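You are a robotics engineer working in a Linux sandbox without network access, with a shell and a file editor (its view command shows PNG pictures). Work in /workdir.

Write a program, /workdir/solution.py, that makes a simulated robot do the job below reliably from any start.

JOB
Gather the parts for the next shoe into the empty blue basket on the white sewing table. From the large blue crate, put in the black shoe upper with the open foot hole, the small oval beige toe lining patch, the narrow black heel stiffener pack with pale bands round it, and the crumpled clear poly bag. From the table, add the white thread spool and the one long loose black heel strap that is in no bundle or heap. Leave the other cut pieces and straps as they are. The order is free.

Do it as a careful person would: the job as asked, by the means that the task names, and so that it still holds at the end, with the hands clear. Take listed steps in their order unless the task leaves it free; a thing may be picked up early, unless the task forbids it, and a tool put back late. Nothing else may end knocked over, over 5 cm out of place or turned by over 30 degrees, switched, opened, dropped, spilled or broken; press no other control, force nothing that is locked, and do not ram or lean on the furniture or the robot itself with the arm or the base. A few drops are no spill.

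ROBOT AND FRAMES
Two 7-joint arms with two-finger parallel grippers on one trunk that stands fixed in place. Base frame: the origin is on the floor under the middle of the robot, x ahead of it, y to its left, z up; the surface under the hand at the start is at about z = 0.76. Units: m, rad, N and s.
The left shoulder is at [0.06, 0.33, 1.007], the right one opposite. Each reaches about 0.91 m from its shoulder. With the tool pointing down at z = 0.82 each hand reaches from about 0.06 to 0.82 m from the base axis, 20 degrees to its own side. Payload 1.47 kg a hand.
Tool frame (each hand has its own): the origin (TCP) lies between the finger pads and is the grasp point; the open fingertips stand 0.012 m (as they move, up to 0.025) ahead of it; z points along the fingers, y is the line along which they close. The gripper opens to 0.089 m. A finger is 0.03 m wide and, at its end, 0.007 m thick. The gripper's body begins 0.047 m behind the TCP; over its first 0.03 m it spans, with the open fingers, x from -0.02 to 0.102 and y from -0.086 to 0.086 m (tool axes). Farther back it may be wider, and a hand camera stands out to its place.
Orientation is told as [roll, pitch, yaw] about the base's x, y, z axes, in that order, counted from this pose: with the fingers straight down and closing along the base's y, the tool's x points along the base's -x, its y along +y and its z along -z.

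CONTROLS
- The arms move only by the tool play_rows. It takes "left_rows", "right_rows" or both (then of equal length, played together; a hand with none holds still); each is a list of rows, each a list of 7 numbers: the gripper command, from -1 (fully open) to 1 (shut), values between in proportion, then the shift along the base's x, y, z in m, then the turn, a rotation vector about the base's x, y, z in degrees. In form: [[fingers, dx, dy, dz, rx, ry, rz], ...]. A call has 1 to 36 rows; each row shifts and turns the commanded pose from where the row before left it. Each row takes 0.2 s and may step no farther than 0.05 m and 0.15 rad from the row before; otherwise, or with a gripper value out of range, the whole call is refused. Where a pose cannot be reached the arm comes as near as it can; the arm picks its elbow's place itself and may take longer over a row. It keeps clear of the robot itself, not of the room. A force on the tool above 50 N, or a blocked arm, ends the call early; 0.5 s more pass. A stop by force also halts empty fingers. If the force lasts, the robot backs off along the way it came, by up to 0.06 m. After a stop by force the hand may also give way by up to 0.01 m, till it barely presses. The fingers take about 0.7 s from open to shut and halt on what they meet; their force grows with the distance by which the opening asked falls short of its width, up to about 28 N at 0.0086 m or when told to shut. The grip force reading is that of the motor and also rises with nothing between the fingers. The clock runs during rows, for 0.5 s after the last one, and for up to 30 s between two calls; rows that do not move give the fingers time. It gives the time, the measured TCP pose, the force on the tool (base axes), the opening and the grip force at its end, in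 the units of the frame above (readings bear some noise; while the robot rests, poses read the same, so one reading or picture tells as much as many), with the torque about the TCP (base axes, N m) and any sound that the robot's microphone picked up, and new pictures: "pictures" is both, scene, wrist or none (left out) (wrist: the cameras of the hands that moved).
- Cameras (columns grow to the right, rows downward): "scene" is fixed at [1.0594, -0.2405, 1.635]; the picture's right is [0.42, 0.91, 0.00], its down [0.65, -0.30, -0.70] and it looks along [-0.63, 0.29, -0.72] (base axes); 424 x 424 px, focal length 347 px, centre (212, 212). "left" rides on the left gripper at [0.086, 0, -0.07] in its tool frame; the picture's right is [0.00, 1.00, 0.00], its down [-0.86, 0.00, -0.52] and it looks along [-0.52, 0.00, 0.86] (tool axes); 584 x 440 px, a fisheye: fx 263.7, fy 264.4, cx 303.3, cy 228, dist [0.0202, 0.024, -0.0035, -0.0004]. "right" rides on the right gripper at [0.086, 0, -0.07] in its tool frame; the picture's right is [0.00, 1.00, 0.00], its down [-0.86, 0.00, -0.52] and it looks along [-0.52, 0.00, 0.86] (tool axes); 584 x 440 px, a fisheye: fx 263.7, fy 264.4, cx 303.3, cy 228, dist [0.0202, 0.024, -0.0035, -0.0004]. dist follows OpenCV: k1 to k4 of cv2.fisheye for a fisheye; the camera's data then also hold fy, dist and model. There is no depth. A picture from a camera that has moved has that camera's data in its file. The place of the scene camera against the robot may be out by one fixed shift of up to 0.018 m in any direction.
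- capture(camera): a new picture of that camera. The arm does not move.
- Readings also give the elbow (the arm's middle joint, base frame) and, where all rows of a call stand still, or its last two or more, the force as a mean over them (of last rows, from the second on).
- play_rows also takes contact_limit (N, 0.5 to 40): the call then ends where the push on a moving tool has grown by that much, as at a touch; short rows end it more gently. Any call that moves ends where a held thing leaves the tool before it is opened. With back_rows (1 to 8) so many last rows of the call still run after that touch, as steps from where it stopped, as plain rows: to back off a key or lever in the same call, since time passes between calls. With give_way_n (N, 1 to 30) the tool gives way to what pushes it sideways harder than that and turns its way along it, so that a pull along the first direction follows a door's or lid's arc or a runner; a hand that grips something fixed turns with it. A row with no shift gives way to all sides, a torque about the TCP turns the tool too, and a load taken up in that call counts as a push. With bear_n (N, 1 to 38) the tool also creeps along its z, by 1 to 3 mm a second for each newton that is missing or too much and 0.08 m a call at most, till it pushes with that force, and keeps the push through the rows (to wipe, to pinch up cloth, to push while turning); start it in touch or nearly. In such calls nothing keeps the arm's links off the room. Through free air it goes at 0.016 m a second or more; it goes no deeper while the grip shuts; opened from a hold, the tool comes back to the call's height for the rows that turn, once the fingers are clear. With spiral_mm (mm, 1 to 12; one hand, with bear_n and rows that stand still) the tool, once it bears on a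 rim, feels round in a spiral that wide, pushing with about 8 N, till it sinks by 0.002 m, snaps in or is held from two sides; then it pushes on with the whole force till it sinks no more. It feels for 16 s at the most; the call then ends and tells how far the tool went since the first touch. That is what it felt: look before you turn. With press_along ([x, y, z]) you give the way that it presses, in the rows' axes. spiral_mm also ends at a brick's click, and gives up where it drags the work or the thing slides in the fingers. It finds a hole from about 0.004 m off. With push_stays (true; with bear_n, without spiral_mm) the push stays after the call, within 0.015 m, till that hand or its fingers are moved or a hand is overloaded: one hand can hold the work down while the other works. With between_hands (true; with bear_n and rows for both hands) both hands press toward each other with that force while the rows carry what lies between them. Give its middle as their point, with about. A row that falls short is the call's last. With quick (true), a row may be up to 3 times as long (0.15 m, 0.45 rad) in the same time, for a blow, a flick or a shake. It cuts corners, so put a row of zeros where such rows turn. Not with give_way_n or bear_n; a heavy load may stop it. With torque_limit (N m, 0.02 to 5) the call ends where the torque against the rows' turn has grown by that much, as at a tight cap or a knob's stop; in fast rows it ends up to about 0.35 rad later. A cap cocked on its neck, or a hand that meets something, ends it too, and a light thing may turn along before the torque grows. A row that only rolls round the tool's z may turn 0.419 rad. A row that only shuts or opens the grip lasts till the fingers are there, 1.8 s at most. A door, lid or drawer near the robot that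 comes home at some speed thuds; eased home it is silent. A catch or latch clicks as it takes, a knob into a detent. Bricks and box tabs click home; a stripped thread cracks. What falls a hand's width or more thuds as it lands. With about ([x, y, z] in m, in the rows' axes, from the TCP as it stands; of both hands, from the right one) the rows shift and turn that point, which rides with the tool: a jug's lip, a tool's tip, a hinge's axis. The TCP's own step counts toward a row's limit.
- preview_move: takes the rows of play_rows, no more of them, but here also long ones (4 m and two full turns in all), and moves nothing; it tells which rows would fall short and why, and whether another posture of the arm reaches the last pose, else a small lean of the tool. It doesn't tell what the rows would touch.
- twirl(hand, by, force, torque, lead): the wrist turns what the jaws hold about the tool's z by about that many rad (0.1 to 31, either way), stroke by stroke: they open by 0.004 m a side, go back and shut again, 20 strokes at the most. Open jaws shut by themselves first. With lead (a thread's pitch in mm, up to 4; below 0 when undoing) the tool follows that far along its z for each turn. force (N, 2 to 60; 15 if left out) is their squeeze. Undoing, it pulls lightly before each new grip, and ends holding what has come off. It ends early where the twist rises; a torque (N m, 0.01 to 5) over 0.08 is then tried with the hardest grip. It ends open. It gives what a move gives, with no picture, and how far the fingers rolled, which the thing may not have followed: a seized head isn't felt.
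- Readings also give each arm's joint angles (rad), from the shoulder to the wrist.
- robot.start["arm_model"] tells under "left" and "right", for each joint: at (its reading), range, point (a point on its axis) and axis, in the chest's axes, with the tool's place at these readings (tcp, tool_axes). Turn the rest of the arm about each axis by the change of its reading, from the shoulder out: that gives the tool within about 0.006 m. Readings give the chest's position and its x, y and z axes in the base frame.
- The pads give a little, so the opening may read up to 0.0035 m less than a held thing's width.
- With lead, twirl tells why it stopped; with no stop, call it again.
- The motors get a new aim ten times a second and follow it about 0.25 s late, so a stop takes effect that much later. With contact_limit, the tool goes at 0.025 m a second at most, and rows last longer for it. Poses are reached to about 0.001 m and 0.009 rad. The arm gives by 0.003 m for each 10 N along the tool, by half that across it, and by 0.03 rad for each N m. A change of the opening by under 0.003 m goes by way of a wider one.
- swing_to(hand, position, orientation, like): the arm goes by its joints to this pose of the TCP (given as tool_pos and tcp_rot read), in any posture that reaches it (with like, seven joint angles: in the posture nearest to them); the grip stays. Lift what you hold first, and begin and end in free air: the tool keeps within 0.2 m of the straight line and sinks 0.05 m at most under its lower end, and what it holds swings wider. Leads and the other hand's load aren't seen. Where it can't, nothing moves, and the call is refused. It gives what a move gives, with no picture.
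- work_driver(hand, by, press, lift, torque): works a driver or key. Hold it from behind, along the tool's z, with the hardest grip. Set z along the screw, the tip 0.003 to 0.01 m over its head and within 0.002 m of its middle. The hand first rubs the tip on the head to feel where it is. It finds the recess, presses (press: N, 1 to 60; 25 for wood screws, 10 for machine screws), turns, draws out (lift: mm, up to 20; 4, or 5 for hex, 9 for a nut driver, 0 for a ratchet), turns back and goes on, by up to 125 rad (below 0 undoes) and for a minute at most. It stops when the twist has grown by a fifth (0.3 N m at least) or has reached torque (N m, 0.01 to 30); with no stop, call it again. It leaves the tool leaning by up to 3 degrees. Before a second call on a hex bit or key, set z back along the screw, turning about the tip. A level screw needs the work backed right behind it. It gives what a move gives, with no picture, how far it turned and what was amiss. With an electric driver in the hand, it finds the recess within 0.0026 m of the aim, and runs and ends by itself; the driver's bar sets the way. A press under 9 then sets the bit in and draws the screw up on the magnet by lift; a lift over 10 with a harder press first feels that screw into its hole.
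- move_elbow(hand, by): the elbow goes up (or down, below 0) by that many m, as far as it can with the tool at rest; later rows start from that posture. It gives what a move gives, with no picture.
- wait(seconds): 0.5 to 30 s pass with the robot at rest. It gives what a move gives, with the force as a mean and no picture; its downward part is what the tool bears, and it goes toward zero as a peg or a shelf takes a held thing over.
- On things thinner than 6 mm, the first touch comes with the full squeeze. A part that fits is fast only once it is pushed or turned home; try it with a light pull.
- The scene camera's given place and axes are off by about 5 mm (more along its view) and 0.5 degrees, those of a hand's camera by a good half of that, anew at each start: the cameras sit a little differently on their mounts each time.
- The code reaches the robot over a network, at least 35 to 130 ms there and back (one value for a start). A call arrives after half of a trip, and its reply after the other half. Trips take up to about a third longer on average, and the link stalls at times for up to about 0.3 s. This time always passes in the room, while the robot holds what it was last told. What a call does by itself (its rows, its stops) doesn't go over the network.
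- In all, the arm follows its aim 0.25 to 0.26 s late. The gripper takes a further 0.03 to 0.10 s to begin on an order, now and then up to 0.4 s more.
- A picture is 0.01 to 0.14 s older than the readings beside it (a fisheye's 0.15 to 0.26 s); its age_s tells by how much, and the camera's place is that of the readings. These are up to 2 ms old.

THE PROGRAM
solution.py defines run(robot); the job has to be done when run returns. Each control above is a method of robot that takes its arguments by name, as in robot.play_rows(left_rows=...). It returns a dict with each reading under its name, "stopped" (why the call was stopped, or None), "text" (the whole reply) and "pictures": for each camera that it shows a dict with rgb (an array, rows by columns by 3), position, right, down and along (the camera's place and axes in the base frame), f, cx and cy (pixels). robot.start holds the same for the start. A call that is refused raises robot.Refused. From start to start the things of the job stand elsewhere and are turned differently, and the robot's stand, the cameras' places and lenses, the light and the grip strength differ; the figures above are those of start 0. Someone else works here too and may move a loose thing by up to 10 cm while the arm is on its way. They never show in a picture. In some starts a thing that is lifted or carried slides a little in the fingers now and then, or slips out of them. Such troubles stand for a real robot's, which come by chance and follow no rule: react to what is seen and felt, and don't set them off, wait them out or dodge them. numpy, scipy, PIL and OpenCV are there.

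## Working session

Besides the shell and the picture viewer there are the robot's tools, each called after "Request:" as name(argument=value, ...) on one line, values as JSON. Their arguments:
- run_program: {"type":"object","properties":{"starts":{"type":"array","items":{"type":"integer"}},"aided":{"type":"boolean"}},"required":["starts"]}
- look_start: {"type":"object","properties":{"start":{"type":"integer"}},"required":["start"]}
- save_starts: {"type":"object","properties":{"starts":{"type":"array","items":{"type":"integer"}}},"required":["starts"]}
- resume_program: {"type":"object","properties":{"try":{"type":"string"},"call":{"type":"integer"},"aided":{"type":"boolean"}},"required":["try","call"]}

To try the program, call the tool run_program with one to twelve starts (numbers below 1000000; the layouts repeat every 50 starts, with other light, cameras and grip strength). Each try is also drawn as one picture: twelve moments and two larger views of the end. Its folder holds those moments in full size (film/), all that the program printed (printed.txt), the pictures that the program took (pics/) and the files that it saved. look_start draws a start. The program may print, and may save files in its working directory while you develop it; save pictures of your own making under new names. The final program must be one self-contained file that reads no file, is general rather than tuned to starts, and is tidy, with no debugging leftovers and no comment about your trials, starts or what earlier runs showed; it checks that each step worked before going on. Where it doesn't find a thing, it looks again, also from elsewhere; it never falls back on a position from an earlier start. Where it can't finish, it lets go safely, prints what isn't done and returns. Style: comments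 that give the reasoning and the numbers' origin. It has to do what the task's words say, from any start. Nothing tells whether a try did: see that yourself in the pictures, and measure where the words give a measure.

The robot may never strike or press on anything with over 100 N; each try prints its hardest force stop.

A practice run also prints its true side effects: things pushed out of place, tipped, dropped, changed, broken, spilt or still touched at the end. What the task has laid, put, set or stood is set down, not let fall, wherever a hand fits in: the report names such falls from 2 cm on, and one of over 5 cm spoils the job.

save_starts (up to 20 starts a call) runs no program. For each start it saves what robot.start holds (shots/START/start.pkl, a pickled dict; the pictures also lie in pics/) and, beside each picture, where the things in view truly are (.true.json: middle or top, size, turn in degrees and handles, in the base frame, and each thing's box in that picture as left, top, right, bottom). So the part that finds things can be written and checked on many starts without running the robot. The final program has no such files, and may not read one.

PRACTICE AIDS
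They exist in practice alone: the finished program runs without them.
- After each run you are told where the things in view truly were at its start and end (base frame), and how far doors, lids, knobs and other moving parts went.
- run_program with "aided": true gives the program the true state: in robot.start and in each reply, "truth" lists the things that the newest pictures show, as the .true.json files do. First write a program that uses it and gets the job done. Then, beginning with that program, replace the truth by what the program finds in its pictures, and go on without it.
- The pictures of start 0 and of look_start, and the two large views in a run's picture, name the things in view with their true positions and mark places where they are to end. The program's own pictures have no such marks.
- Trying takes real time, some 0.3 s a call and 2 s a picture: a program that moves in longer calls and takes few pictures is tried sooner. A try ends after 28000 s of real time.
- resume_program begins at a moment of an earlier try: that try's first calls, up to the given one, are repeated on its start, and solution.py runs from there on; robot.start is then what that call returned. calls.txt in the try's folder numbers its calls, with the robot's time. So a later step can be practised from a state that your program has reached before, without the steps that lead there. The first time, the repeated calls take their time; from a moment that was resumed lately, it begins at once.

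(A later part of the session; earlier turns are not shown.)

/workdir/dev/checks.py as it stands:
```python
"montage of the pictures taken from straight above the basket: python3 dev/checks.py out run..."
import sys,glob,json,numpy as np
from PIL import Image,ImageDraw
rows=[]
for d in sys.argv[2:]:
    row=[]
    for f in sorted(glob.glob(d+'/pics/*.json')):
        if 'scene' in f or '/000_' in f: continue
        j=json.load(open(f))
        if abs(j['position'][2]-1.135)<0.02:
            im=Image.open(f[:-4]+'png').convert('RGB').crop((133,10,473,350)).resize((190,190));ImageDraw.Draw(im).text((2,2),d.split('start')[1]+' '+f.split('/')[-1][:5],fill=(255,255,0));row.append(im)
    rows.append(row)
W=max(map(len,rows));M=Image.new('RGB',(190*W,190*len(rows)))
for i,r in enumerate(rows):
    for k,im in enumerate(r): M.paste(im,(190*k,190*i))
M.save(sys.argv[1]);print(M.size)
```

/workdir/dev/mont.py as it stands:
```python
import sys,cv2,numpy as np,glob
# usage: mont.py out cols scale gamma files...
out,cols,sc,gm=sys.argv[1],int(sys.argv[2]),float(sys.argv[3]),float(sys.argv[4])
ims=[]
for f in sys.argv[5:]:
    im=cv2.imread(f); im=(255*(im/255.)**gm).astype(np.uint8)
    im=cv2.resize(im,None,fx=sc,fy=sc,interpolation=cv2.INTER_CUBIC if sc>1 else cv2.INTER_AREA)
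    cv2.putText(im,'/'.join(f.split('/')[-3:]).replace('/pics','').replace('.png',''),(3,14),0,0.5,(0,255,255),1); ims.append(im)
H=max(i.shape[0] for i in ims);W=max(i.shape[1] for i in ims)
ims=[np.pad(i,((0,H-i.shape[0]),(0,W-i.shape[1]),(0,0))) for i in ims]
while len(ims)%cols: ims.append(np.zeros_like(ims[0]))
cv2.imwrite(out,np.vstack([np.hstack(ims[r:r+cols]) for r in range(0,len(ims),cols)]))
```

View /tmp/m.png

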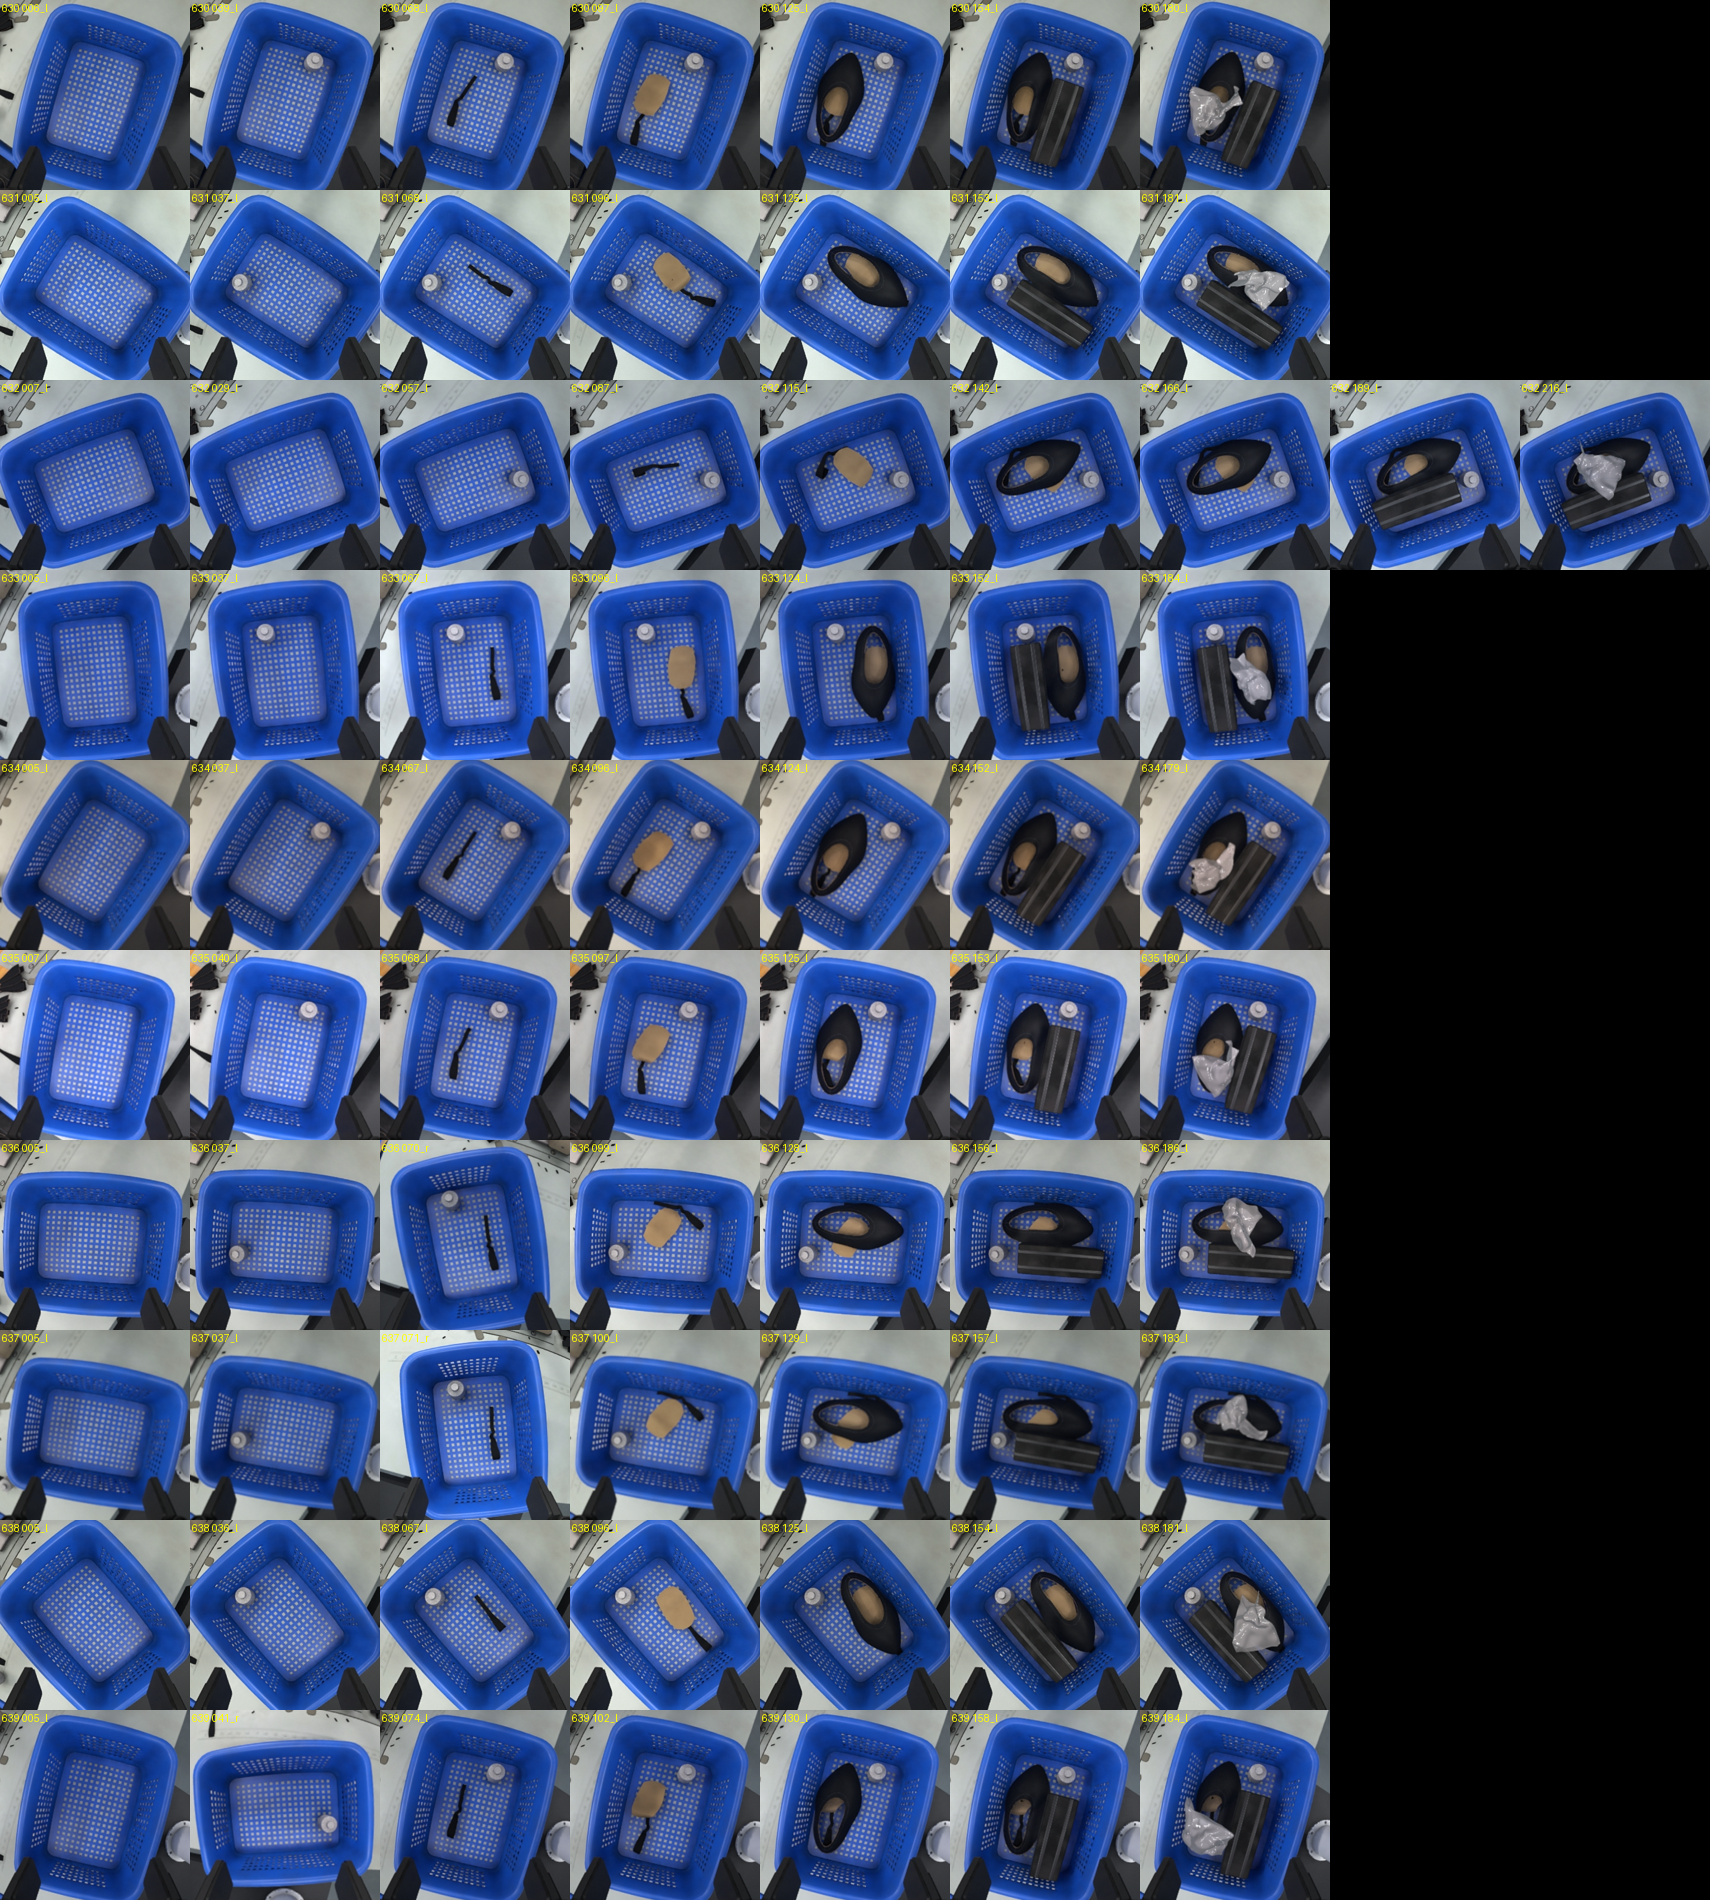

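Request:
run_program(starts=[640,641,642,643,644,645,646,647,648,649])

```text
start 640: the program ran to its end; ended at 316 s after 154 calls; force stops 0; side effects: none; picture: runs/057_start640/film.png
truly, at the start (base frame, m): shoe upper middle [0.536, 0.453, 0.674]; blue basket middle [0.375, -0.153, 0.813], turned -23.0 degrees; toe lining patch middle [0.648, 0.244, 0.719]; black heel stiffener pack middle [0.679, 0.247, 0.689], turned -90.0 degrees; empty poly bag middle [0.78, 0.33, 0.676]; white thread spool middle [0.722, 0.056, 0.786], turned 22.0 degrees; long loose heel strap middle [0.616, -0.004, 0.761]
truly, at the end (base frame, m): shoe upper middle [0.363, -0.198, 0.781]; blue basket middle [0.375, -0.153, 0.813], turned -23.0 degrees; toe lining patch middle [0.362, -0.188, 0.769]; black heel stiffener pack middle [0.355, -0.098, 0.794], turned -112.0 degrees; empty poly bag middle [0.331, -0.17, 0.816]; white thread spool middle [0.478, -0.162, 0.79], turned -18.0 degrees; pre-tension knob middle [0.654, -0.427, 1.115], turned to 0.0 degrees (shut -60.0, open 60.0); cut quarter piece middle [0.71, 0.49, 0.662]; cut quarter piece middle [0.675, 0.5, 0.661]; cut quarter piece middle [0.715, 0.48, 0.66]; presser lifter middle [0.633, -0.458, 1.034], turned to -0.0 degrees (shut 0.0, open 60.0); thread tension knob middle [0.651, -0.428, 1.062], turned to 0.0 degrees (shut -60.0, open 60.0); cut quarter piece middle [0.69, 0.54, 0.664]; red basket middle [0.988, 0.374, 0.829], turned -27.0 degrees; cut quarter piece middle [0.71, 0.55, 0.661]; black insole board pack middle [0.626, 0.45, 0.617], turned -90.0 degrees
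truly, parts that move: pre-tension knob turns from -60 (shut) to 60 (open) degrees: 0 at the start, 0 to 0 on the way, 0 at the end; presser lifter turns from 0 (shut) to 60 (open) degrees: -0 at the start, -0 to -0 on the way, -0 at the end; thread tension knob turns from -60 (shut) to 60 (open) degrees: 0 at the start, 0 to 0 on the way, 0 at the end; stitch length dial turns from -60 (shut) to 60 (open) degrees: 0 at the start, 0 to 0 on the way, 0 at the end; green sew key slides from 0 (shut) to 2 (open) mm: -0 at the start, -0 to -0 on the way, -0 at the end; counter reset key slides from 0 (shut) to 2 (open) mm: -0 at the start, -0 to -0 on the way, -0 at the end; eye guard turns from 0 (shut) to 80 (open) degrees: 0 at the start, 0 to 0 on the way, 0 at the end; speed dial turns from -60 (shut) to 60 (open) degrees: -60 at the start, -60 to -60 on the way, -60 at the end
All six parts are in the basket.

start 641: the program ran to its end; ended at 318 s after 161 calls; force stops 0; side effects: none; picture: runs/057_start641/film.png
truly, at the start (base frame, m): shoe upper middle [0.536, 0.503, 0.674]; blue basket middle [0.376, -0.266, 0.813], turned -56.0 degrees; toe lining patch middle [0.648, 0.294, 0.719]; black heel stiffener pack middle [0.679, 0.297, 0.689], turned -90.0 degrees; empty poly bag middle [0.78, 0.38, 0.676]; white thread spool middle [0.588, 0.1, 0.786], turned 42.0 degrees; long loose heel strap middle [0.616, 0.046, 0.761]
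truly, at the end (base frame, m): shoe upper middle [0.347, -0.305, 0.778]; blue basket middle [0.375, -0.264, 0.813], turned -55.0 degrees; toe lining patch middle [0.357, -0.301, 0.77]; black heel stiffener pack middle [0.381, -0.206, 0.795], turned -144.0 degrees; empty poly bag middle [0.328, -0.27, 0.801]; white thread spool middle [0.463, -0.318, 0.79], turned 42.0 degrees; cut quarter piece middle [0.71, 0.54, 0.662]; cut quarter piece middle [0.715, 0.53, 0.66]; cut quarter piece middle [0.675, 0.55, 0.661]; red basket middle [0.989, 0.424, 0.829], turned -27.0 degrees; cut quarter piece middle [0.69, 0.59, 0.664]; cut quarter piece middle [0.71, 0.6, 0.661]; black insole board pack middle [0.626, 0.5, 0.617], turned -90.0 degrees; cut quarter piece middle [0.68, 0.62, 0.66]; sole-shaped cloth blank middle [0.975, 0.439, 0.768]; strap snippet middle [0.805, 0.12, 0.761]
truly, parts that move: stitch length dial turns from -60 (shut) to 60 (open) degrees: 0 at the start, 0 to 0 on the way, 0 at the end; green sew key slides from 0 (shut) to 2 (open) mm: -0 at the start, -0 to -0 on the way, -0 at the end; counter reset key slides from 0 (shut) to 2 (open) mm: -0 at the start, -0 to -0 on the way, -0 at the end; yellow lamp key slides from 0 (shut) to 2 (open) mm: -0 at the start, -0 to -0 on the way, -0 at the end; speed dial turns from -60 (shut) to 60 (open) degrees: -60 at the start, -60 to -60 on the way, -60 at the end; power switch slides from 0 (shut) to 16 (open) mm: 16 at the start, 16 to 16 on the way, 16 at the end; presser lifter turns from 0 (shut) to 60 (open) degrees: -0 at the start, -0 to -0 on the way, -0 at the end; eye guard turns from 0 (shut) to 80 (open) degrees: 0 at the start, 0 to 0 on the way, 0 at the end
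All six parts are in the basket.

start 642: the program ran to its end; ended at 320 s after 154 calls; force stops 0; side effects: none; picture: runs/057_start642/film.png
truly, at the start (base frame, m): shoe upper middle [0.586, 0.453, 0.674]; blue basket middle [0.42, -0.123, 0.813], turned -4.0 degrees; toe lining patch middle [0.698, 0.244, 0.719]; black heel stiffener pack middle [0.729, 0.247, 0.689], turned -90.0 degrees; empty poly bag middle [0.83, 0.33, 0.676]; white thread spool middle [0.647, 0.01, 0.788], turned 84.0 degrees; long loose heel strap middle [0.665, -0.008, 0.761]
truly, at the end (base frame, m): shoe upper middle [0.43, -0.173, 0.782]; blue basket middle [0.421, -0.125, 0.813], turned -4.0 degrees; toe lining patch middle [0.429, -0.156, 0.768]; black heel stiffener pack middle [0.396, -0.084, 0.794], turned -94.0 degrees; empty poly bag middle [0.387, -0.158, 0.816]; white thread spool middle [0.529, -0.098, 0.79], turned -96.0 degrees; long loose heel strap middle [0.362, -0.152, 0.765]; cut quarter piece middle [0.76, 0.49, 0.662]; cut quarter piece middle [0.765, 0.48, 0.66]; cut quarter piece middle [0.725, 0.5, 0.661]; cut quarter piece middle [0.74, 0.54, 0.664]; red basket middle [1.038, 0.374, 0.829], turned -27.0 degrees; cut quarter piece middle [0.76, 0.55, 0.661]; black insole board pack middle [0.676, 0.45, 0.617], turned -90.0 degrees; pre-tension knob middle [0.704, -0.427, 1.115], turned to 0.0 degrees (shut -60.0, open 60.0); cut quarter piece middle [0.73, 0.57, 0.66]
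truly, parts that move: pre-tension knob turns from -60 (shut) to 60 (open) degrees: 0 at the start, 0 to 0 on the way, 0 at the end; presser lifter turns from 0 (shut) to 60 (open) degrees: -0 at the start, -0 to -0 on the way, -0 at the end; thread tension knob turns from -60 (shut) to 60 (open) degrees: 0 at the start, 0 to 0 on the way, 0 at the end; stitch length dial turns from -60 (shut) to 60 (open) degrees: 0 at the start, 0 to 0 on the way, 0 at the end; eye guard turns from 0 (shut) to 80 (open) degrees: 0 at the start, 0 to 0 on the way, 0 at the end; presser roller turns from 0 (shut) to 360 (open) degrees: 0 at the start, 0 to 0 on the way, 0 at the end; presser bar slides from 0 (shut) to 13 (open) mm: -0 at the start, -0 to -0 on the way, -0 at the end
All six parts are in the basket.

start 643: the program ran to its end; ended at 305 s after 154 calls; force stops 0; side effects: none; picture: runs/057_start643/film.png
truly, at the start (base frame, m): shoe upper middle [0.536, 0.404, 0.674]; blue basket middle [0.391, -0.207, 0.813], turned 93.0 degrees; toe lining patch middle [0.648, 0.194, 0.719]; black heel stiffener pack middle [0.679, 0.197, 0.689], turned -90.0 degrees; empty poly bag middle [0.78, 0.28, 0.676]; white thread spool middle [0.582, -0.162, 0.786], turned -174.0 degrees; long loose heel strap middle [0.616, -0.054, 0.761]; eye guard middle [0.674, -0.412, 0.988], turned to 0.0 degrees (shut 0.0, open 80.0)
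truly, at the end (base frame, m): shoe upper middle [0.435, -0.181, 0.777]; blue basket middle [0.391, -0.207, 0.813], turned 93.0 degrees; toe lining patch middle [0.427, -0.21, 0.768]; black heel stiffener pack middle [0.355, -0.17, 0.795], turned -177.0 degrees; empty poly bag middle [0.441, -0.14, 0.807]; white thread spool middle [0.363, -0.317, 0.79], turned -92.0 degrees; long loose heel strap middle [0.427, -0.132, 0.768]; cut quarter piece middle [0.71, 0.44, 0.662]; cut quarter piece middle [0.715, 0.43, 0.66]; cut quarter piece middle [0.675, 0.45, 0.661]; pre-tension knob middle [0.654, -0.477, 1.115], turned to 0.0 degrees (shut -60.0, open 60.0); red basket middle [0.988, 0.324, 0.829], turned -27.0 degrees; presser lifter middle [0.633, -0.508, 1.034], turned to -0.0 degrees (shut 0.0, open 60.0); cut quarter piece middle [0.69, 0.49, 0.664]; thread tension knob middle [0.651, -0.478, 1.062], turned to 0.0 degrees (shut -60.0, open 60.0); stitch length dial middle [0.66, -0.62, 1.112], turned to 0.0 degrees (shut -60.0, open 60.0)
truly, parts that move: eye guard turns from 0 (shut) to 80 (open) degrees: 0 at the start, 0 to 0 on the way, 0 at the end; pre-tension knob turns from -60 (shut) to 60 (open) degrees: 0 at the start, 0 to 0 on the way, 0 at the end; presser lifter turns from 0 (shut) to 60 (open) degrees: -0 at the start, -0 to -0 on the way, -0 at the end; stitch length dial turns from -60 (shut) to 60 (open) degrees: 0 at the start, 0 to 0 on the way, 0 at the end; thread tension knob turns from -60 (shut) to 60 (open) degrees: 0 at the start, 0 to 0 on the way, 0 at the end; green sew key slides from 0 (shut) to 2 (open) mm: -0 at the start, -0 to -0 on the way, -0 at the end; speed dial turns from -60 (shut) to 60 (open) degrees: -60 at the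 start, -60 to -60 on the way, -60 at the end; needle bar slides from 0 (shut) to 32 (open) mm: 0 at the start, 0 to 0 on the way, 0 at the end
All six parts are in the basket.

start 644: the program ran to its end; ended at 328 s after 155 calls; force stops 0; side effects: none; picture: runs/057_start644/film.png
truly, at the start (base frame, m): shoe upper middle [0.536, 0.553, 0.674]; blue basket middle [0.341, -0.032, 0.813], turned -105.0 degrees; toe lining patch middle [0.648, 0.344, 0.719]; black heel stiffener pack middle [0.679, 0.347, 0.689], turned -90.0 degrees; empty poly bag middle [0.78, 0.43, 0.676]; white thread spool middle [0.565, 0.135, 0.786], turned -39.0 degrees; long loose heel strap middle [0.616, 0.096, 0.761]; eye guard middle [0.673, -0.263, 0.988], turned to 0.0 degrees (shut 0.0, open 80.0); pre-tension knob middle [0.654, -0.327, 1.115], turned to 0.0 degrees (shut -60.0, open 60.0); thread tension knob middle [0.651, -0.328, 1.062], turned to 0.0 degrees (shut -60.0, open 60.0)
truly, at the end (base frame, m): shoe upper middle [0.387, -0.026, 0.776]; blue basket middle [0.342, -0.033, 0.813], turned -104.0 degrees; toe lining patch middle [0.367, -0.054, 0.766]; black heel stiffener pack middle [0.315, 0.004, 0.795], turned 167.0 degrees; empty poly bag middle [0.427, 0.0, 0.811]; white thread spool middle [0.281, -0.132, 0.79], turned 21.0 degrees; long loose heel strap middle [0.4, 0.005, 0.778]; cut quarter piece middle [0.71, 0.59, 0.662]; cut quarter piece middle [0.715, 0.58, 0.66]; pre-tension knob middle [0.654, -0.327, 1.115], turned to 0.0 degrees (shut -60.0, open 60.0); cut quarter piece middle [0.675, 0.6, 0.661]; red basket middle [0.989, 0.474, 0.829], turned -27.0 degrees; presser lifter middle [0.633, -0.358, 1.034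], turned to -0.0 degrees (shut 0.0, open 60.0); cut quarter piece middle [0.69, 0.64, 0.664]; thread tension knob middle [0.651, -0.328, 1.062], turned to 0.0 degrees (shut -60.0, open 60.0); cut quarter piece middle [0.71, 0.65, 0.661]
truly, parts that move: eye guard turns from 0 (shut) to 80 (open) degrees: 0 at the start, 0 to 0 on the way, 0 at the end; pre-tension knob turns from -60 (shut) to 60 (open) degrees: 0 at the start, 0 to 0 on the way, 0 at the end; thread tension knob turns from -60 (shut) to 60 (open) degrees: 0 at the start, 0 to 0 on the way, 0 at the end; presser lifter turns from 0 (shut) to 60 (open) degrees: -0 at the start, -0 to -0 on the way, -0 at the end; stitch length dial turns from -60 (shut) to 60 (open) degrees: 0 at the start, 0 to 0 on the way, 0 at the end; green sew key slides from 0 (shut) to 2 (open) mm: -0 at the start, -0 to -0 on the way, -0 at the end; counter reset key slides from 0 (shut) to 2 (open) mm: -0 at the start, -0 to -0 on the way, -0 at the end; presser roller turns from 0 (shut) to 360 (open) degrees: 0 at the start, 0 to 0 on the way, 0 at the end
All six parts are in the basket.

start 645: the program ran to its end; ended at 301 s after 148 calls; force stops 0; side effects: none; picture: runs/057_start645/film.png
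truly, at the start (base frame, m): shoe upper middle [0.586, 0.453, 0.674]; blue basket middle [0.442, -0.036, 0.813], turned -5.0 degrees; toe lining patch middle [0.698, 0.244, 0.719]; black heel stiffener pack middle [0.729, 0.247, 0.689], turned -90.0 degrees; empty poly bag middle [0.83, 0.33, 0.676]; white thread spool middle [0.774, 0.026, 0.786], turned 66.0 degrees; long loose heel strap middle [0.66, -0.006, 0.762]
truly, at the end (base frame, m): shoe upper middle [0.475, -0.082, 0.776]; blue basket middle [0.464, -0.035, 0.813], turned -7.0 degrees; toe lining patch middle [0.473, -0.06, 0.765]; black heel stiffener pack middle [0.438, 0.003, 0.795], turned -97.0 degrees; empty poly bag middle [0.409, -0.07, 0.8]; white thread spool middle [0.573, -0.017, 0.79], turned 84.0 degrees; long loose heel strap middle [0.686, 0.025, 0.764]; cut quarter piece middle [0.76, 0.49, 0.662]; cut quarter piece middle [0.765, 0.48, 0.66]; cut quarter piece middle [0.725, 0.5, 0.661]; red basket middle [1.038, 0.374, 0.829], turned -27.0 degrees; cut quarter piece middle [0.74, 0.54, 0.664]; cut quarter piece middle [0.76, 0.55, 0.661]; black insole board pack middle [0.676, 0.45, 0.617], turned -90.0 degrees; pre-tension knob middle [0.704, -0.427, 1.115], turned to 0.0 degrees (shut -60.0, open 60.0); sole-shaped cloth blank middle [1.025, 0.389, 0.768]
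truly, parts that move: presser lifter turns from 0 (shut) to 60 (open) degrees: -0 at the start, -0 to -0 on the way, -0 at the end; stitch length dial turns from -60 (shut) to 60 (open) degrees: 0 at the start, 0 to 0 on the way, 0 at the end; pre-tension knob turns from -60 (shut) to 60 (open) degrees: 0 at the start, 0 to 0 on the way, 0 at the end; thread tension knob turns from -60 (shut) to 60 (open) degrees: 0 at the start, 0 to 0 on the way, 0 at the end; eye guard turns from 0 (shut) to 80 (open) degrees: 0 at the start, 0 to 0 on the way, 0 at the end
long loose heel strap: it is caught in the basket
Not seen in the basket: long loose heel strap

start 646: the program ran to its end; ended at 324 s after 154 calls; force stops 0; side effects: none; picture: runs/057_start646/film.png
truly, at the start (base frame, m): shoe upper middle [0.536, 0.454, 0.674]; blue basket middle [0.378, -0.053, 0.813], turned -175.0 degrees; toe lining patch middle [0.648, 0.244, 0.719]; black heel stiffener pack middle [0.679, 0.247, 0.689], turned -90.0 degrees; empty poly bag middle [0.78, 0.33, 0.676]; white thread spool middle [0.711, 0.028, 0.786], turned 14.0 degrees; long loose heel strap middle [0.616, -0.004, 0.761]
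truly, at the end (base frame, m): shoe upper middle [0.394, -0.1, 0.778]; blue basket middle [0.378, -0.053, 0.813], turned -175.0 degrees; toe lining patch middle [0.399, -0.082, 0.771]; black heel stiffener pack middle [0.34, -0.019, 0.795], turned -85.0 degrees; empty poly bag middle [0.335, -0.094, 0.801]; white thread spool middle [0.48, -0.013, 0.79], turned -6.0 degrees; pre-tension knob middle [0.654, -0.427, 1.115], turned to 0.0 degrees (shut -60.0, open 60.0); cut quarter piece middle [0.71, 0.49, 0.662]; cut quarter piece middle [0.715, 0.48, 0.66]; cut quarter piece middle [0.675, 0.5, 0.661]; thread tension knob middle [0.651, -0.428, 1.062], turned to 0.0 degrees (shut -60.0, open 60.0); red basket middle [0.988, 0.374, 0.829], turned -27.0 degrees; presser lifter middle [0.633, -0.458, 1.034], turned to -0.0 degrees (shut 0.0, open 60.0); cut quarter piece middle [0.69, 0.54, 0.664]; cut quarter piece middle [0.71, 0.55, 0.661]; black insole board pack middle [0.626, 0.45, 0.617], turned -90.0 degrees
truly, parts that move: pre-tension knob turns from -60 (shut) to 60 (open) degrees: 0 at the start, 0 to 0 on the way, 0 at the end; thread tension knob turns from -60 (shut) to 60 (open) degrees: 0 at the start, 0 to 0 on the way, 0 at the end; presser lifter turns from 0 (shut) to 60 (open) degrees: -0 at the start, -0 to -0 on the way, -0 at the end; stitch length dial turns from -60 (shut) to 60 (open) degrees: 0 at the start, 0 to 0 on the way, 0 at the end; eye guard turns from 0 (shut) to 80 (open) degrees: 0 at the start, 0 to 0 on the way, 0 at the end
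All six parts are in the basket.

start 647: the program ran to its end; ended at 318 s after 152 calls; force stops 0; side effects: none; picture: runs/057_start647/film.png
truly, at the start (base frame, m): shoe upper middle [0.536, 0.403, 0.674]; blue basket middle [0.38, -0.15, 0.813], turned -90.0 degrees; toe lining patch middle [0.648, 0.194, 0.719]; black heel stiffener pack middle [0.679, 0.197, 0.689], turned -90.0 degrees; empty poly bag middle [0.78, 0.28, 0.676]; white thread spool middle [0.593, -0.044, 0.788], turned 108.0 degrees; long loose heel strap middle [0.616, -0.054, 0.761]
truly, at the end (base frame, m): shoe upper middle [0.424, -0.138, 0.778]; blue basket middle [0.38, -0.15, 0.813], turned -90.0 degrees; toe lining patch middle [0.415, -0.164, 0.769]; black heel stiffener pack middle [0.337, -0.111, 0.795], turned 177.0 degrees; empty poly bag middle [0.403, -0.114, 0.794]; white thread spool middle [0.345, -0.257, 0.79], turned -151.0 degrees; pre-tension knob middle [0.654, -0.477, 1.115], turned to 0.0 degrees (shut -60.0, open 60.0); cut quarter piece middle [0.71, 0.44, 0.662]; cut quarter piece middle [0.715, 0.43, 0.66]; cut quarter piece middle [0.675, 0.45, 0.661]; thread tension knob middle [0.651, -0.478, 1.062], turned to 0.0 degrees (shut -60.0, open 60.0); presser lifter middle [0.633, -0.508, 1.034], turned to -0.0 degrees (shut 0.0, open 60.0); red basket middle [0.988, 0.324, 0.829], turned -27.0 degrees; cut quarter piece middle [0.69, 0.49, 0.664]; cut quarter piece middle [0.71, 0.5, 0.661]; black insole board pack middle [0.626, 0.4, 0.617], turned -90.0 degrees
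truly, parts that move: pre-tension knob turns from -60 (shut) to 60 (open) degrees: 0 at the start, 0 to 0 on the way, 0 at the end; thread tension knob turns from -60 (shut) to 60 (open) degrees: 0 at the start, 0 to 0 on the way, 0 at the end; presser lifter turns from 0 (shut) to 60 (open) degrees: -0 at the start, -0 to -0 on the way, -0 at the end; stitch length dial turns from -60 (shut) to 60 (open) degrees: 0 at the start, 0 to 0 on the way, 0 at the end; eye guard turns from 0 (shut) to 80 (open) degrees: 0 at the start, 0 to 0 on the way, 0 at the end; green sew key slides from 0 (shut) to 2 (open) mm: -0 at the start, -0 to -0 on the way, -0 at the end; presser roller turns from 0 (shut) to 360 (open) degrees: 0 at the start, 0 to 0 on the way, 0 at the end; presser bar slides from 0 (shut) to 13 (open) mm: -0 at the start, -0 to -0 on the way, -0 at the end
All six parts are in the basket.

start 648: the program ran to its end; ended at 300 s after 148 calls; force stops 0; side effects: none; picture: runs/057_start648/film.png
truly, at the start (base frame, m): shoe upper middle [0.586, 0.453, 0.674]; blue basket middle [0.472, -0.027, 0.813], turned -73.0 degrees; toe lining patch middle [0.698, 0.244, 0.719]; black heel stiffener pack middle [0.729, 0.247, 0.689], turned -90.0 degrees; empty poly bag middle [0.83, 0.33, 0.676]; white thread spool middle [0.77, 0.045, 0.786], turned 91.0 degrees; long loose heel strap middle [0.666, -0.004, 0.761]; eye guard middle [0.723, -0.363, 0.988], turned to 0.0 degrees (shut 0.0, open 80.0); pink-lined heel strap middle [0.782, -0.069, 0.778]; pink-lined heel strap middle [0.782, -0.051, 0.773]; pink-lined heel strap middle [0.785, -0.053, 0.776]; pink-lined heel strap middle [0.782, -0.055, 0.77]; pink-lined heel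 strap middle [0.785, -0.066, 0.773]; banded heel strap middle [0.783, -0.051, 0.767]; pink-lined heel strap middle [0.779, -0.053, 0.762]; pink-lined heel strap middle [0.784, -0.053, 0.764]
truly, at the end (base frame, m): shoe upper middle [0.505, 0.014, 0.775]; blue basket middle [0.472, -0.027, 0.813], turned -73.0 degrees; toe lining patch middle [0.518, -0.023, 0.769]; black heel stiffener pack middle [0.433, -0.002, 0.795], turned -162.0 degrees; empty poly bag middle [0.522, 0.035, 0.813]; white thread spool middle [0.5, -0.119, 0.79], turned 55.0 degrees; long loose heel strap middle [0.505, 0.041, 0.766]; cut quarter piece middle [0.76, 0.49, 0.662]; cut quarter piece middle [0.765, 0.48, 0.66]; cut quarter piece middle [0.725, 0.5, 0.661]; red basket middle [1.038, 0.374, 0.829], turned -27.0 degrees; cut quarter piece middle [0.74, 0.54, 0.664]; cut quarter piece middle [0.76, 0.55, 0.661]; pre-tension knob middle [0.704, -0.427, 1.115], turned to 0.0 degrees (shut -60.0, open 60.0); black insole board pack middle [0.676, 0.45, 0.617], turned -90.0 degrees; cut quarter piece middle [0.73, 0.57, 0.66]
truly, parts that move: eye guard turns from 0 (shut) to 80 (open) degrees: 0 at the start, 0 to 0 on the way, 0 at the end; pre-tension knob turns from -60 (shut) to 60 (open) degrees: 0 at the start, 0 to 0 on the way, 0 at the end; thread tension knob turns from -60 (shut) to 60 (open) degrees: 0 at the start, 0 to 0 on the way, 0 at the end; presser lifter turns from 0 (shut) to 60 (open) degrees: -0 at the start, -0 to -0 on the way, -0 at the end
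white thread spool: stopped in row 11 (left hand): the held thing left the tool; the commanded pose is now the measured one
All six parts are in the basket.

start 649: the program ran to its end; ended at 316 s after 153 calls; force stops 0; side effects: none; picture: runs/057_start649/film.png
truly, at the start (base frame, m): shoe upper middle [0.536, 0.403, 0.674]; blue basket middle [0.362, -0.214, 0.813], turned 179.0 degrees; toe lining patch middle [0.648, 0.194, 0.719]; black heel stiffener pack middle [0.679, 0.197, 0.689], turned -90.0 degrees; empty poly bag middle [0.78, 0.28, 0.676]; white thread spool middle [0.563, 0.004, 0.786], turned -147.0 degrees; long loose heel strap middle [0.616, -0.054, 0.761]
truly, at the end (base frame, m): shoe upper middle [0.373, -0.26, 0.777]; blue basket middle [0.362, -0.214, 0.813], turned 179.0 degrees; toe lining patch middle [0.36, -0.251, 0.77]; black heel stiffener pack middle [0.326, -0.177, 0.795], turned -91.0 degrees; empty poly bag middle [0.32, -0.259, 0.816]; white thread spool middle [0.464, -0.184, 0.79], turned -168.0 degrees; cut quarter piece middle [0.71, 0.44, 0.662]; cut quarter piece middle [0.715, 0.43, 0.66]; cut quarter piece middle [0.675, 0.45, 0.661]; red basket middle [0.988, 0.324, 0.829], turned -27.0 degrees; cut quarter piece middle [0.69, 0.49, 0.664]; pre-tension knob middle [0.654, -0.477, 1.115], turned to 0.0 degrees (shut -60.0, open 60.0); black insole board pack middle [0.626, 0.4, 0.617], turned -90.0 degrees; cut quarter piece middle [0.71, 0.5, 0.661]; presser lifter middle [0.633, -0.508, 1.034], turned to -0.0 degrees (shut 0.0, open 60.0); stitch length dial middle [0.66, -0.62, 1.112], turned to 0.0 degrees (shut -60.0, open 60.0)
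truly, parts that move: pre-tension knob turns from -60 (shut) to 60 (open) degrees: 0 at the start, 0 to 0 on the way, 0 at the end; presser lifter turns from 0 (shut) to 60 (open) degrees: -0 at the start, -0 to -0 on the way, -0 at the end; stitch length dial turns from -60 (shut) to 60 (open) degrees: 0 at the start, 0 to 0 on the way, 0 at the end; thread tension knob turns from -60 (shut) to 60 (open) degrees: 0 at the start, 0 to 0 on the way, 0 at the end; green sew key slides from 0 (shut) to 2 (open) mm: -0 at the start, -0 to -0 on the way, -0 at the end; counter reset key slides from 0 (shut) to 2 (open) mm: -0 at the start, -0 to -0 on the way, -0 at the end; eye guard turns from 0 (shut) to 80 (open) degrees: 0 at the start, 0 to 0 on the way, 0 at the end; needle bar slides from 0 (shut) to 32 (open) mm: 0 at the start, 0 to 0 on the way, 0 at the end
All six parts are in the basket.
```

```bash
cd /workdir && ls runs/056_start632/pics/*.png | head -20; python3 dev/mont.py /tmp/s.png 4 0.7 0.8 $(ls runs/056_start632/pics/*_left.png | sed -n 2,13p)
```

```text
runs/056_start632/pics/000_left.png
runs/056_start632/pics/000_right.png
runs/056_start632/pics/000_scene.png
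runs/056_start632/pics/007_left.png
runs/056_start632/pics/012_left.png
runs/056_start632/pics/015_left.png
runs/056_start632/pics/019_left.png
runs/056_start632/pics/029_left.png
runs/056_start632/pics/034_left.png
runs/056_start632/pics/038_left.png
runs/056_start632/pics/046_right.png
runs/056_start632/pics/050_right.png
runs/056_start632/pics/057_left.png
runs/056_start632/pics/061_left.png
runs/056_start632/pics/065_left.png
runs/056_start632/pics/074_right.png
runs/056_start632/pics/079_right.png
runs/056_start632/pics/087_left.png
runs/056_start632/pics/091_left.png
runs/056_start632/pics/095_left.png
```

```bash
cd /workdir && python3 dev/checks.py /tmp/m.png runs/057_start64*; P=runs/056_start632/pics; python3 dev/mont.py /tmp/s.png 4 0.7 0.8 $P/012_left.png $P/015_left.png $P/019_left.png $P/034_left.png $P/038_left.png $P/046_right.png $P/050_right.png $P/057_left.png
```

```text
(1330, 1900)
```

View /tmp/m.png

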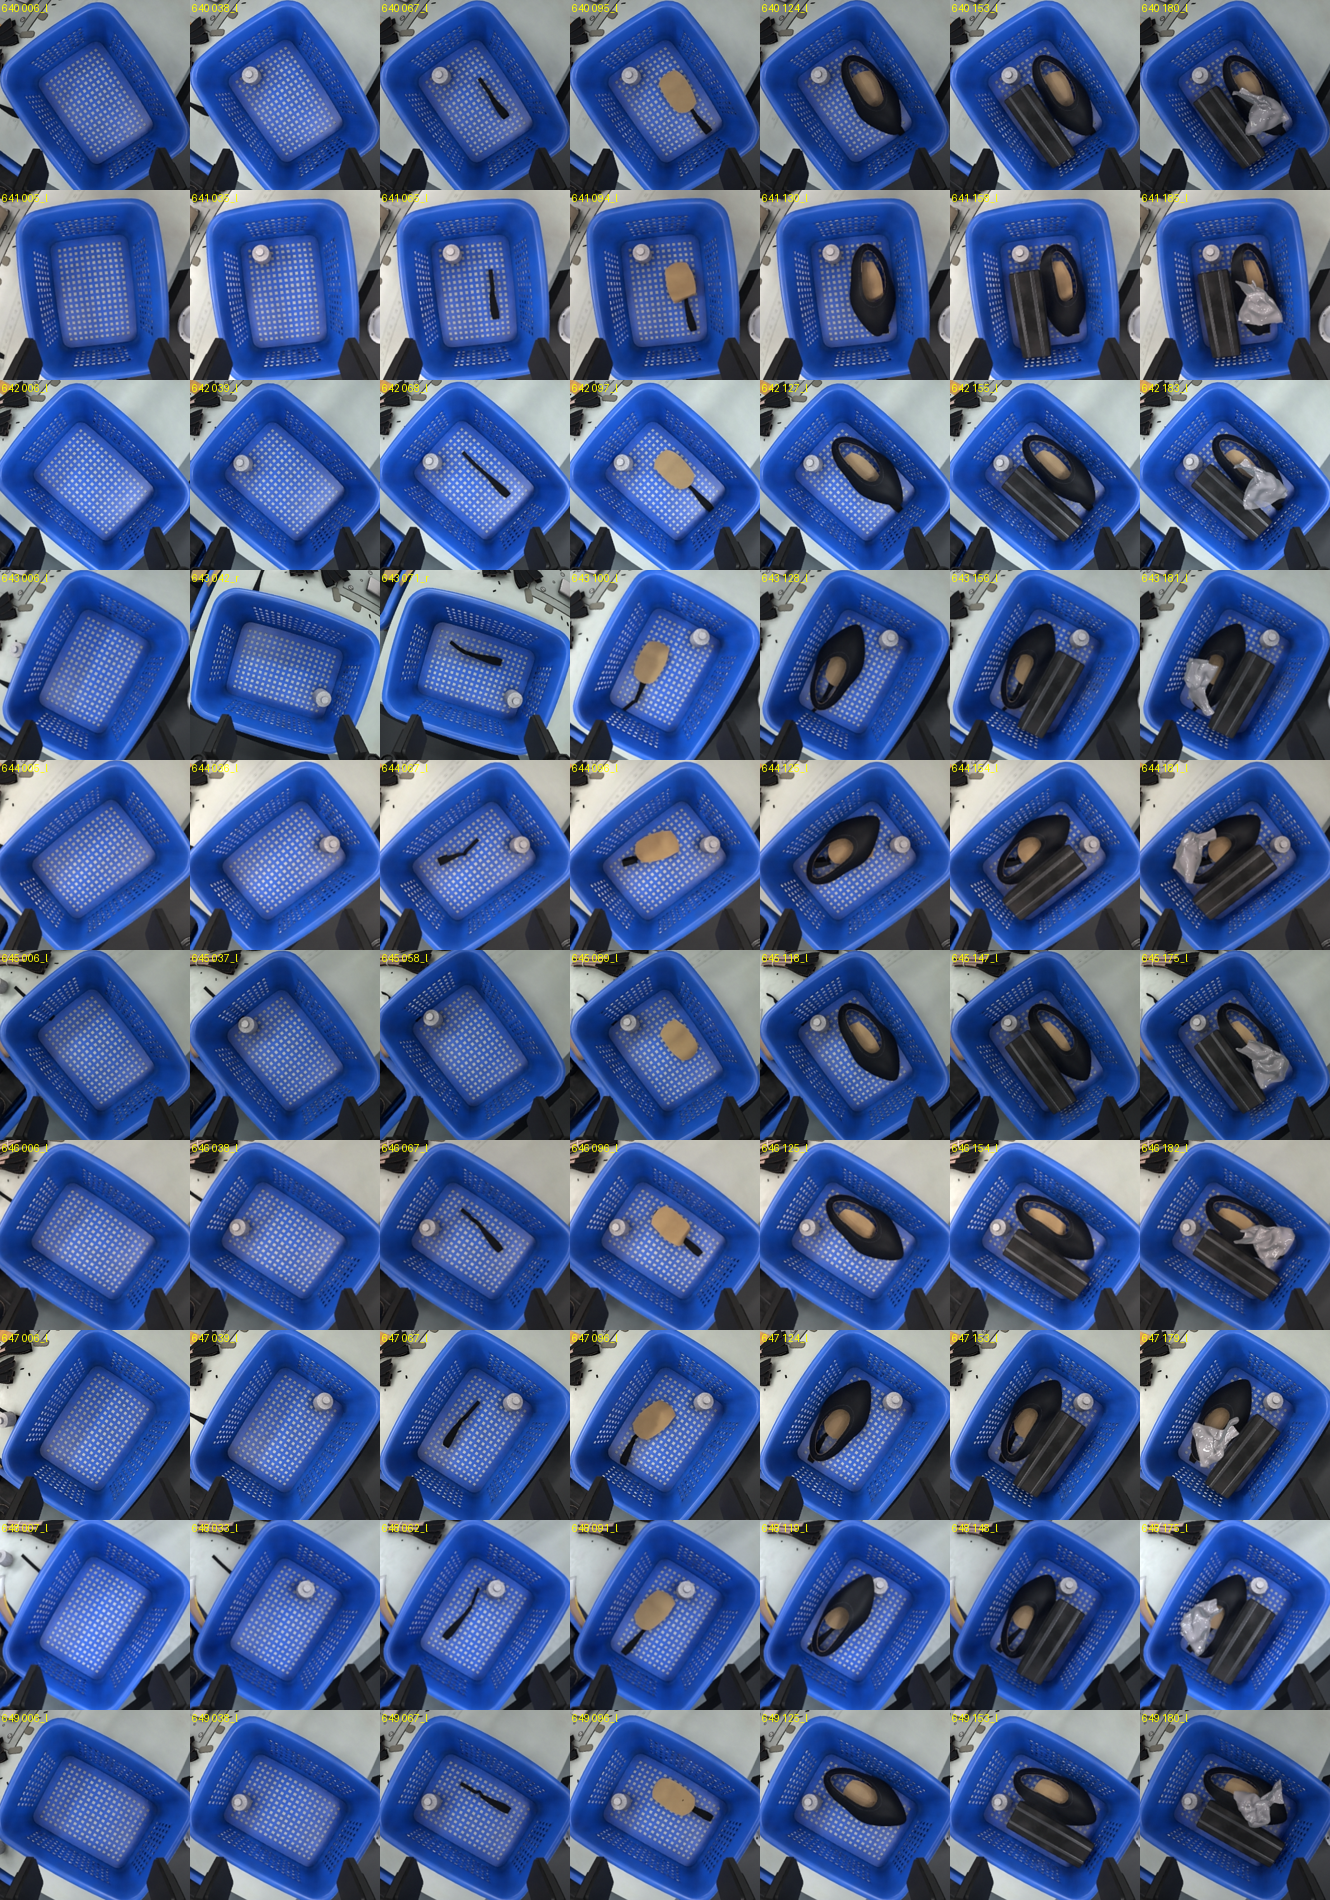

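View /tmp/s.png

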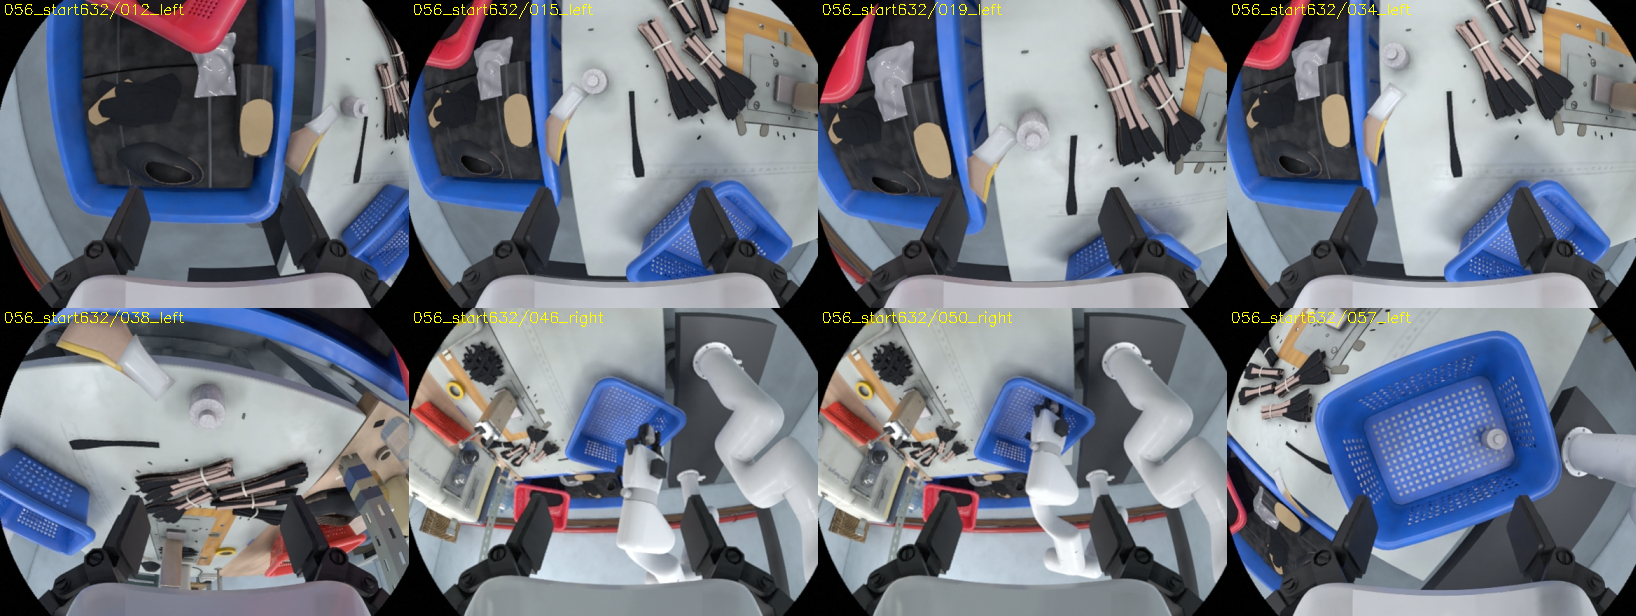

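```bash
cd /workdir && md5sum solution.py && python3 -m py_compile solution.py && echo compiled; grep -nE "^(import|from) " solution.py; echo "--- suspicious:"; grep -nEi "open\(|imread|imwrite|\.save\(|np\.load|pickle|truth|debug|todo|spy|start [0-9]|earlier run|trial|tries" solution.py; echo "--- prints:"; grep -n "print(" solution.py; echo "--- what this version's tries printed:"; for d in runs/05[3-7]_start6*; do grep -v "^All six" $d/printed.txt | sed "s#^#${d##*_}: #" | cut -c1-120; done; echo "--- all six:"; grep -l "^All six" runs/05[3-7]_start6*/printed.txt | wc -l; sed -n 1,30p solution.py
```

```text
9741f12c909ca7993fbf40be137d4db7  solution.py
compiled
11:from dataclasses import dataclass
12:from functools import partial
14:import cv2
15:import numpy as np
16:from scipy import ndimage, optimize
17:from scipy.spatial.transform import Rotation
--- suspicious:
1203:            self.trial_pull(out)
1207:    def trial_pull(self, toward):
--- prints:
1332:        print(f"{what}: {setback}")
1341:    print("Not seen in the basket: " + ", ".join(missing) if missing else "All six parts are in the basket.")
--- what this version's tries printed:
start602: black heel stiffener pack: stopped in row 7 (left hand): the held thing left the tool; the commanded pose is n
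start603: long loose heel strap: it is caught in the basket
start603: Not seen in the basket: long loose heel strap
start605: white thread spool: the fingers are empty
start619: black heel stiffener pack: stopped in row 5 (left hand): the held thing left the tool; the commanded pose is n
start623: white thread spool: stopped in row 3 (left hand): the held thing left the tool; the commanded pose is now the 
start623: black heel stiffener pack: stopped in row 1 (left hand): the held thing left the tool; the commanded pose is n
start632: white thread spool: the fingers are empty
start632: black heel stiffener pack: stopped in row 5 (left hand): the held thing left the tool; the commanded pose is n
start645: long loose heel strap: it is caught in the basket
start645: Not seen in the basket: long loose heel strap
start648: white thread spool: stopped in row 11 (left hand): the held thing left the tool; the commanded pose is now the
--- all six:
48
"""Gather the six parts for the next shoe into the blue basket on the sewing table.

Each part goes through the same steps: find it with a hand camera, choose an arm, a grip and
a place in the basket that leave the hand clear of the walls, look once more from just above
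it, take it, set it down by touch, and check in a picture that it lies in the basket. One arm
works at a time; the other stands aside and watches the basket, which is light and may move.

Lengths are in m, angles in rad, places in the robot's base frame. The sizes of the parts and
the furniture are measured ones; where they stand is always taken from the pictures.
"""
from dataclasses import dataclass
from functools import partial

import cv2
import numpy as np
from scipy import ndimage, optimize
from scipy.spatial.transform import Rotation

TABLE_Z = 0.76
BASKET_FLOOR_Z, BASKET_RIM_Z = 0.765, 0.867
BASKET_FLOOR, BASKET_MOUTH, BASKET_RIM = (0.1375, 0.0975), (0.165, 0.125), (0.183, 0.143)  # half sizes
CRATE_FLOOR_Z, CRATE_RIM_Z = 0.659, 0.722  # its floor is the top of the boards stacked in it
CRATE_SIZE = (0.78, 0.568)
CRATE_WALL = 0.037  # width of the crate's rim
ON_RIM = (CRATE_RIM_Z - CRATE_FLOOR_Z) / 2  # by which a thing's middle is raised with one end on that rim
RED_TOP_Z = 0.825  # the red basket that leans over the crate's far end

RIGHT_SIDE = np.array([0.45, -0.15]), 0.35  # middle and reach of the search for the basket
SAFE_Z = 1.0  # the fingertips pass 0.06 over the basket's rim even where a swing sinks by 0.05
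OPEN = 0.089
```

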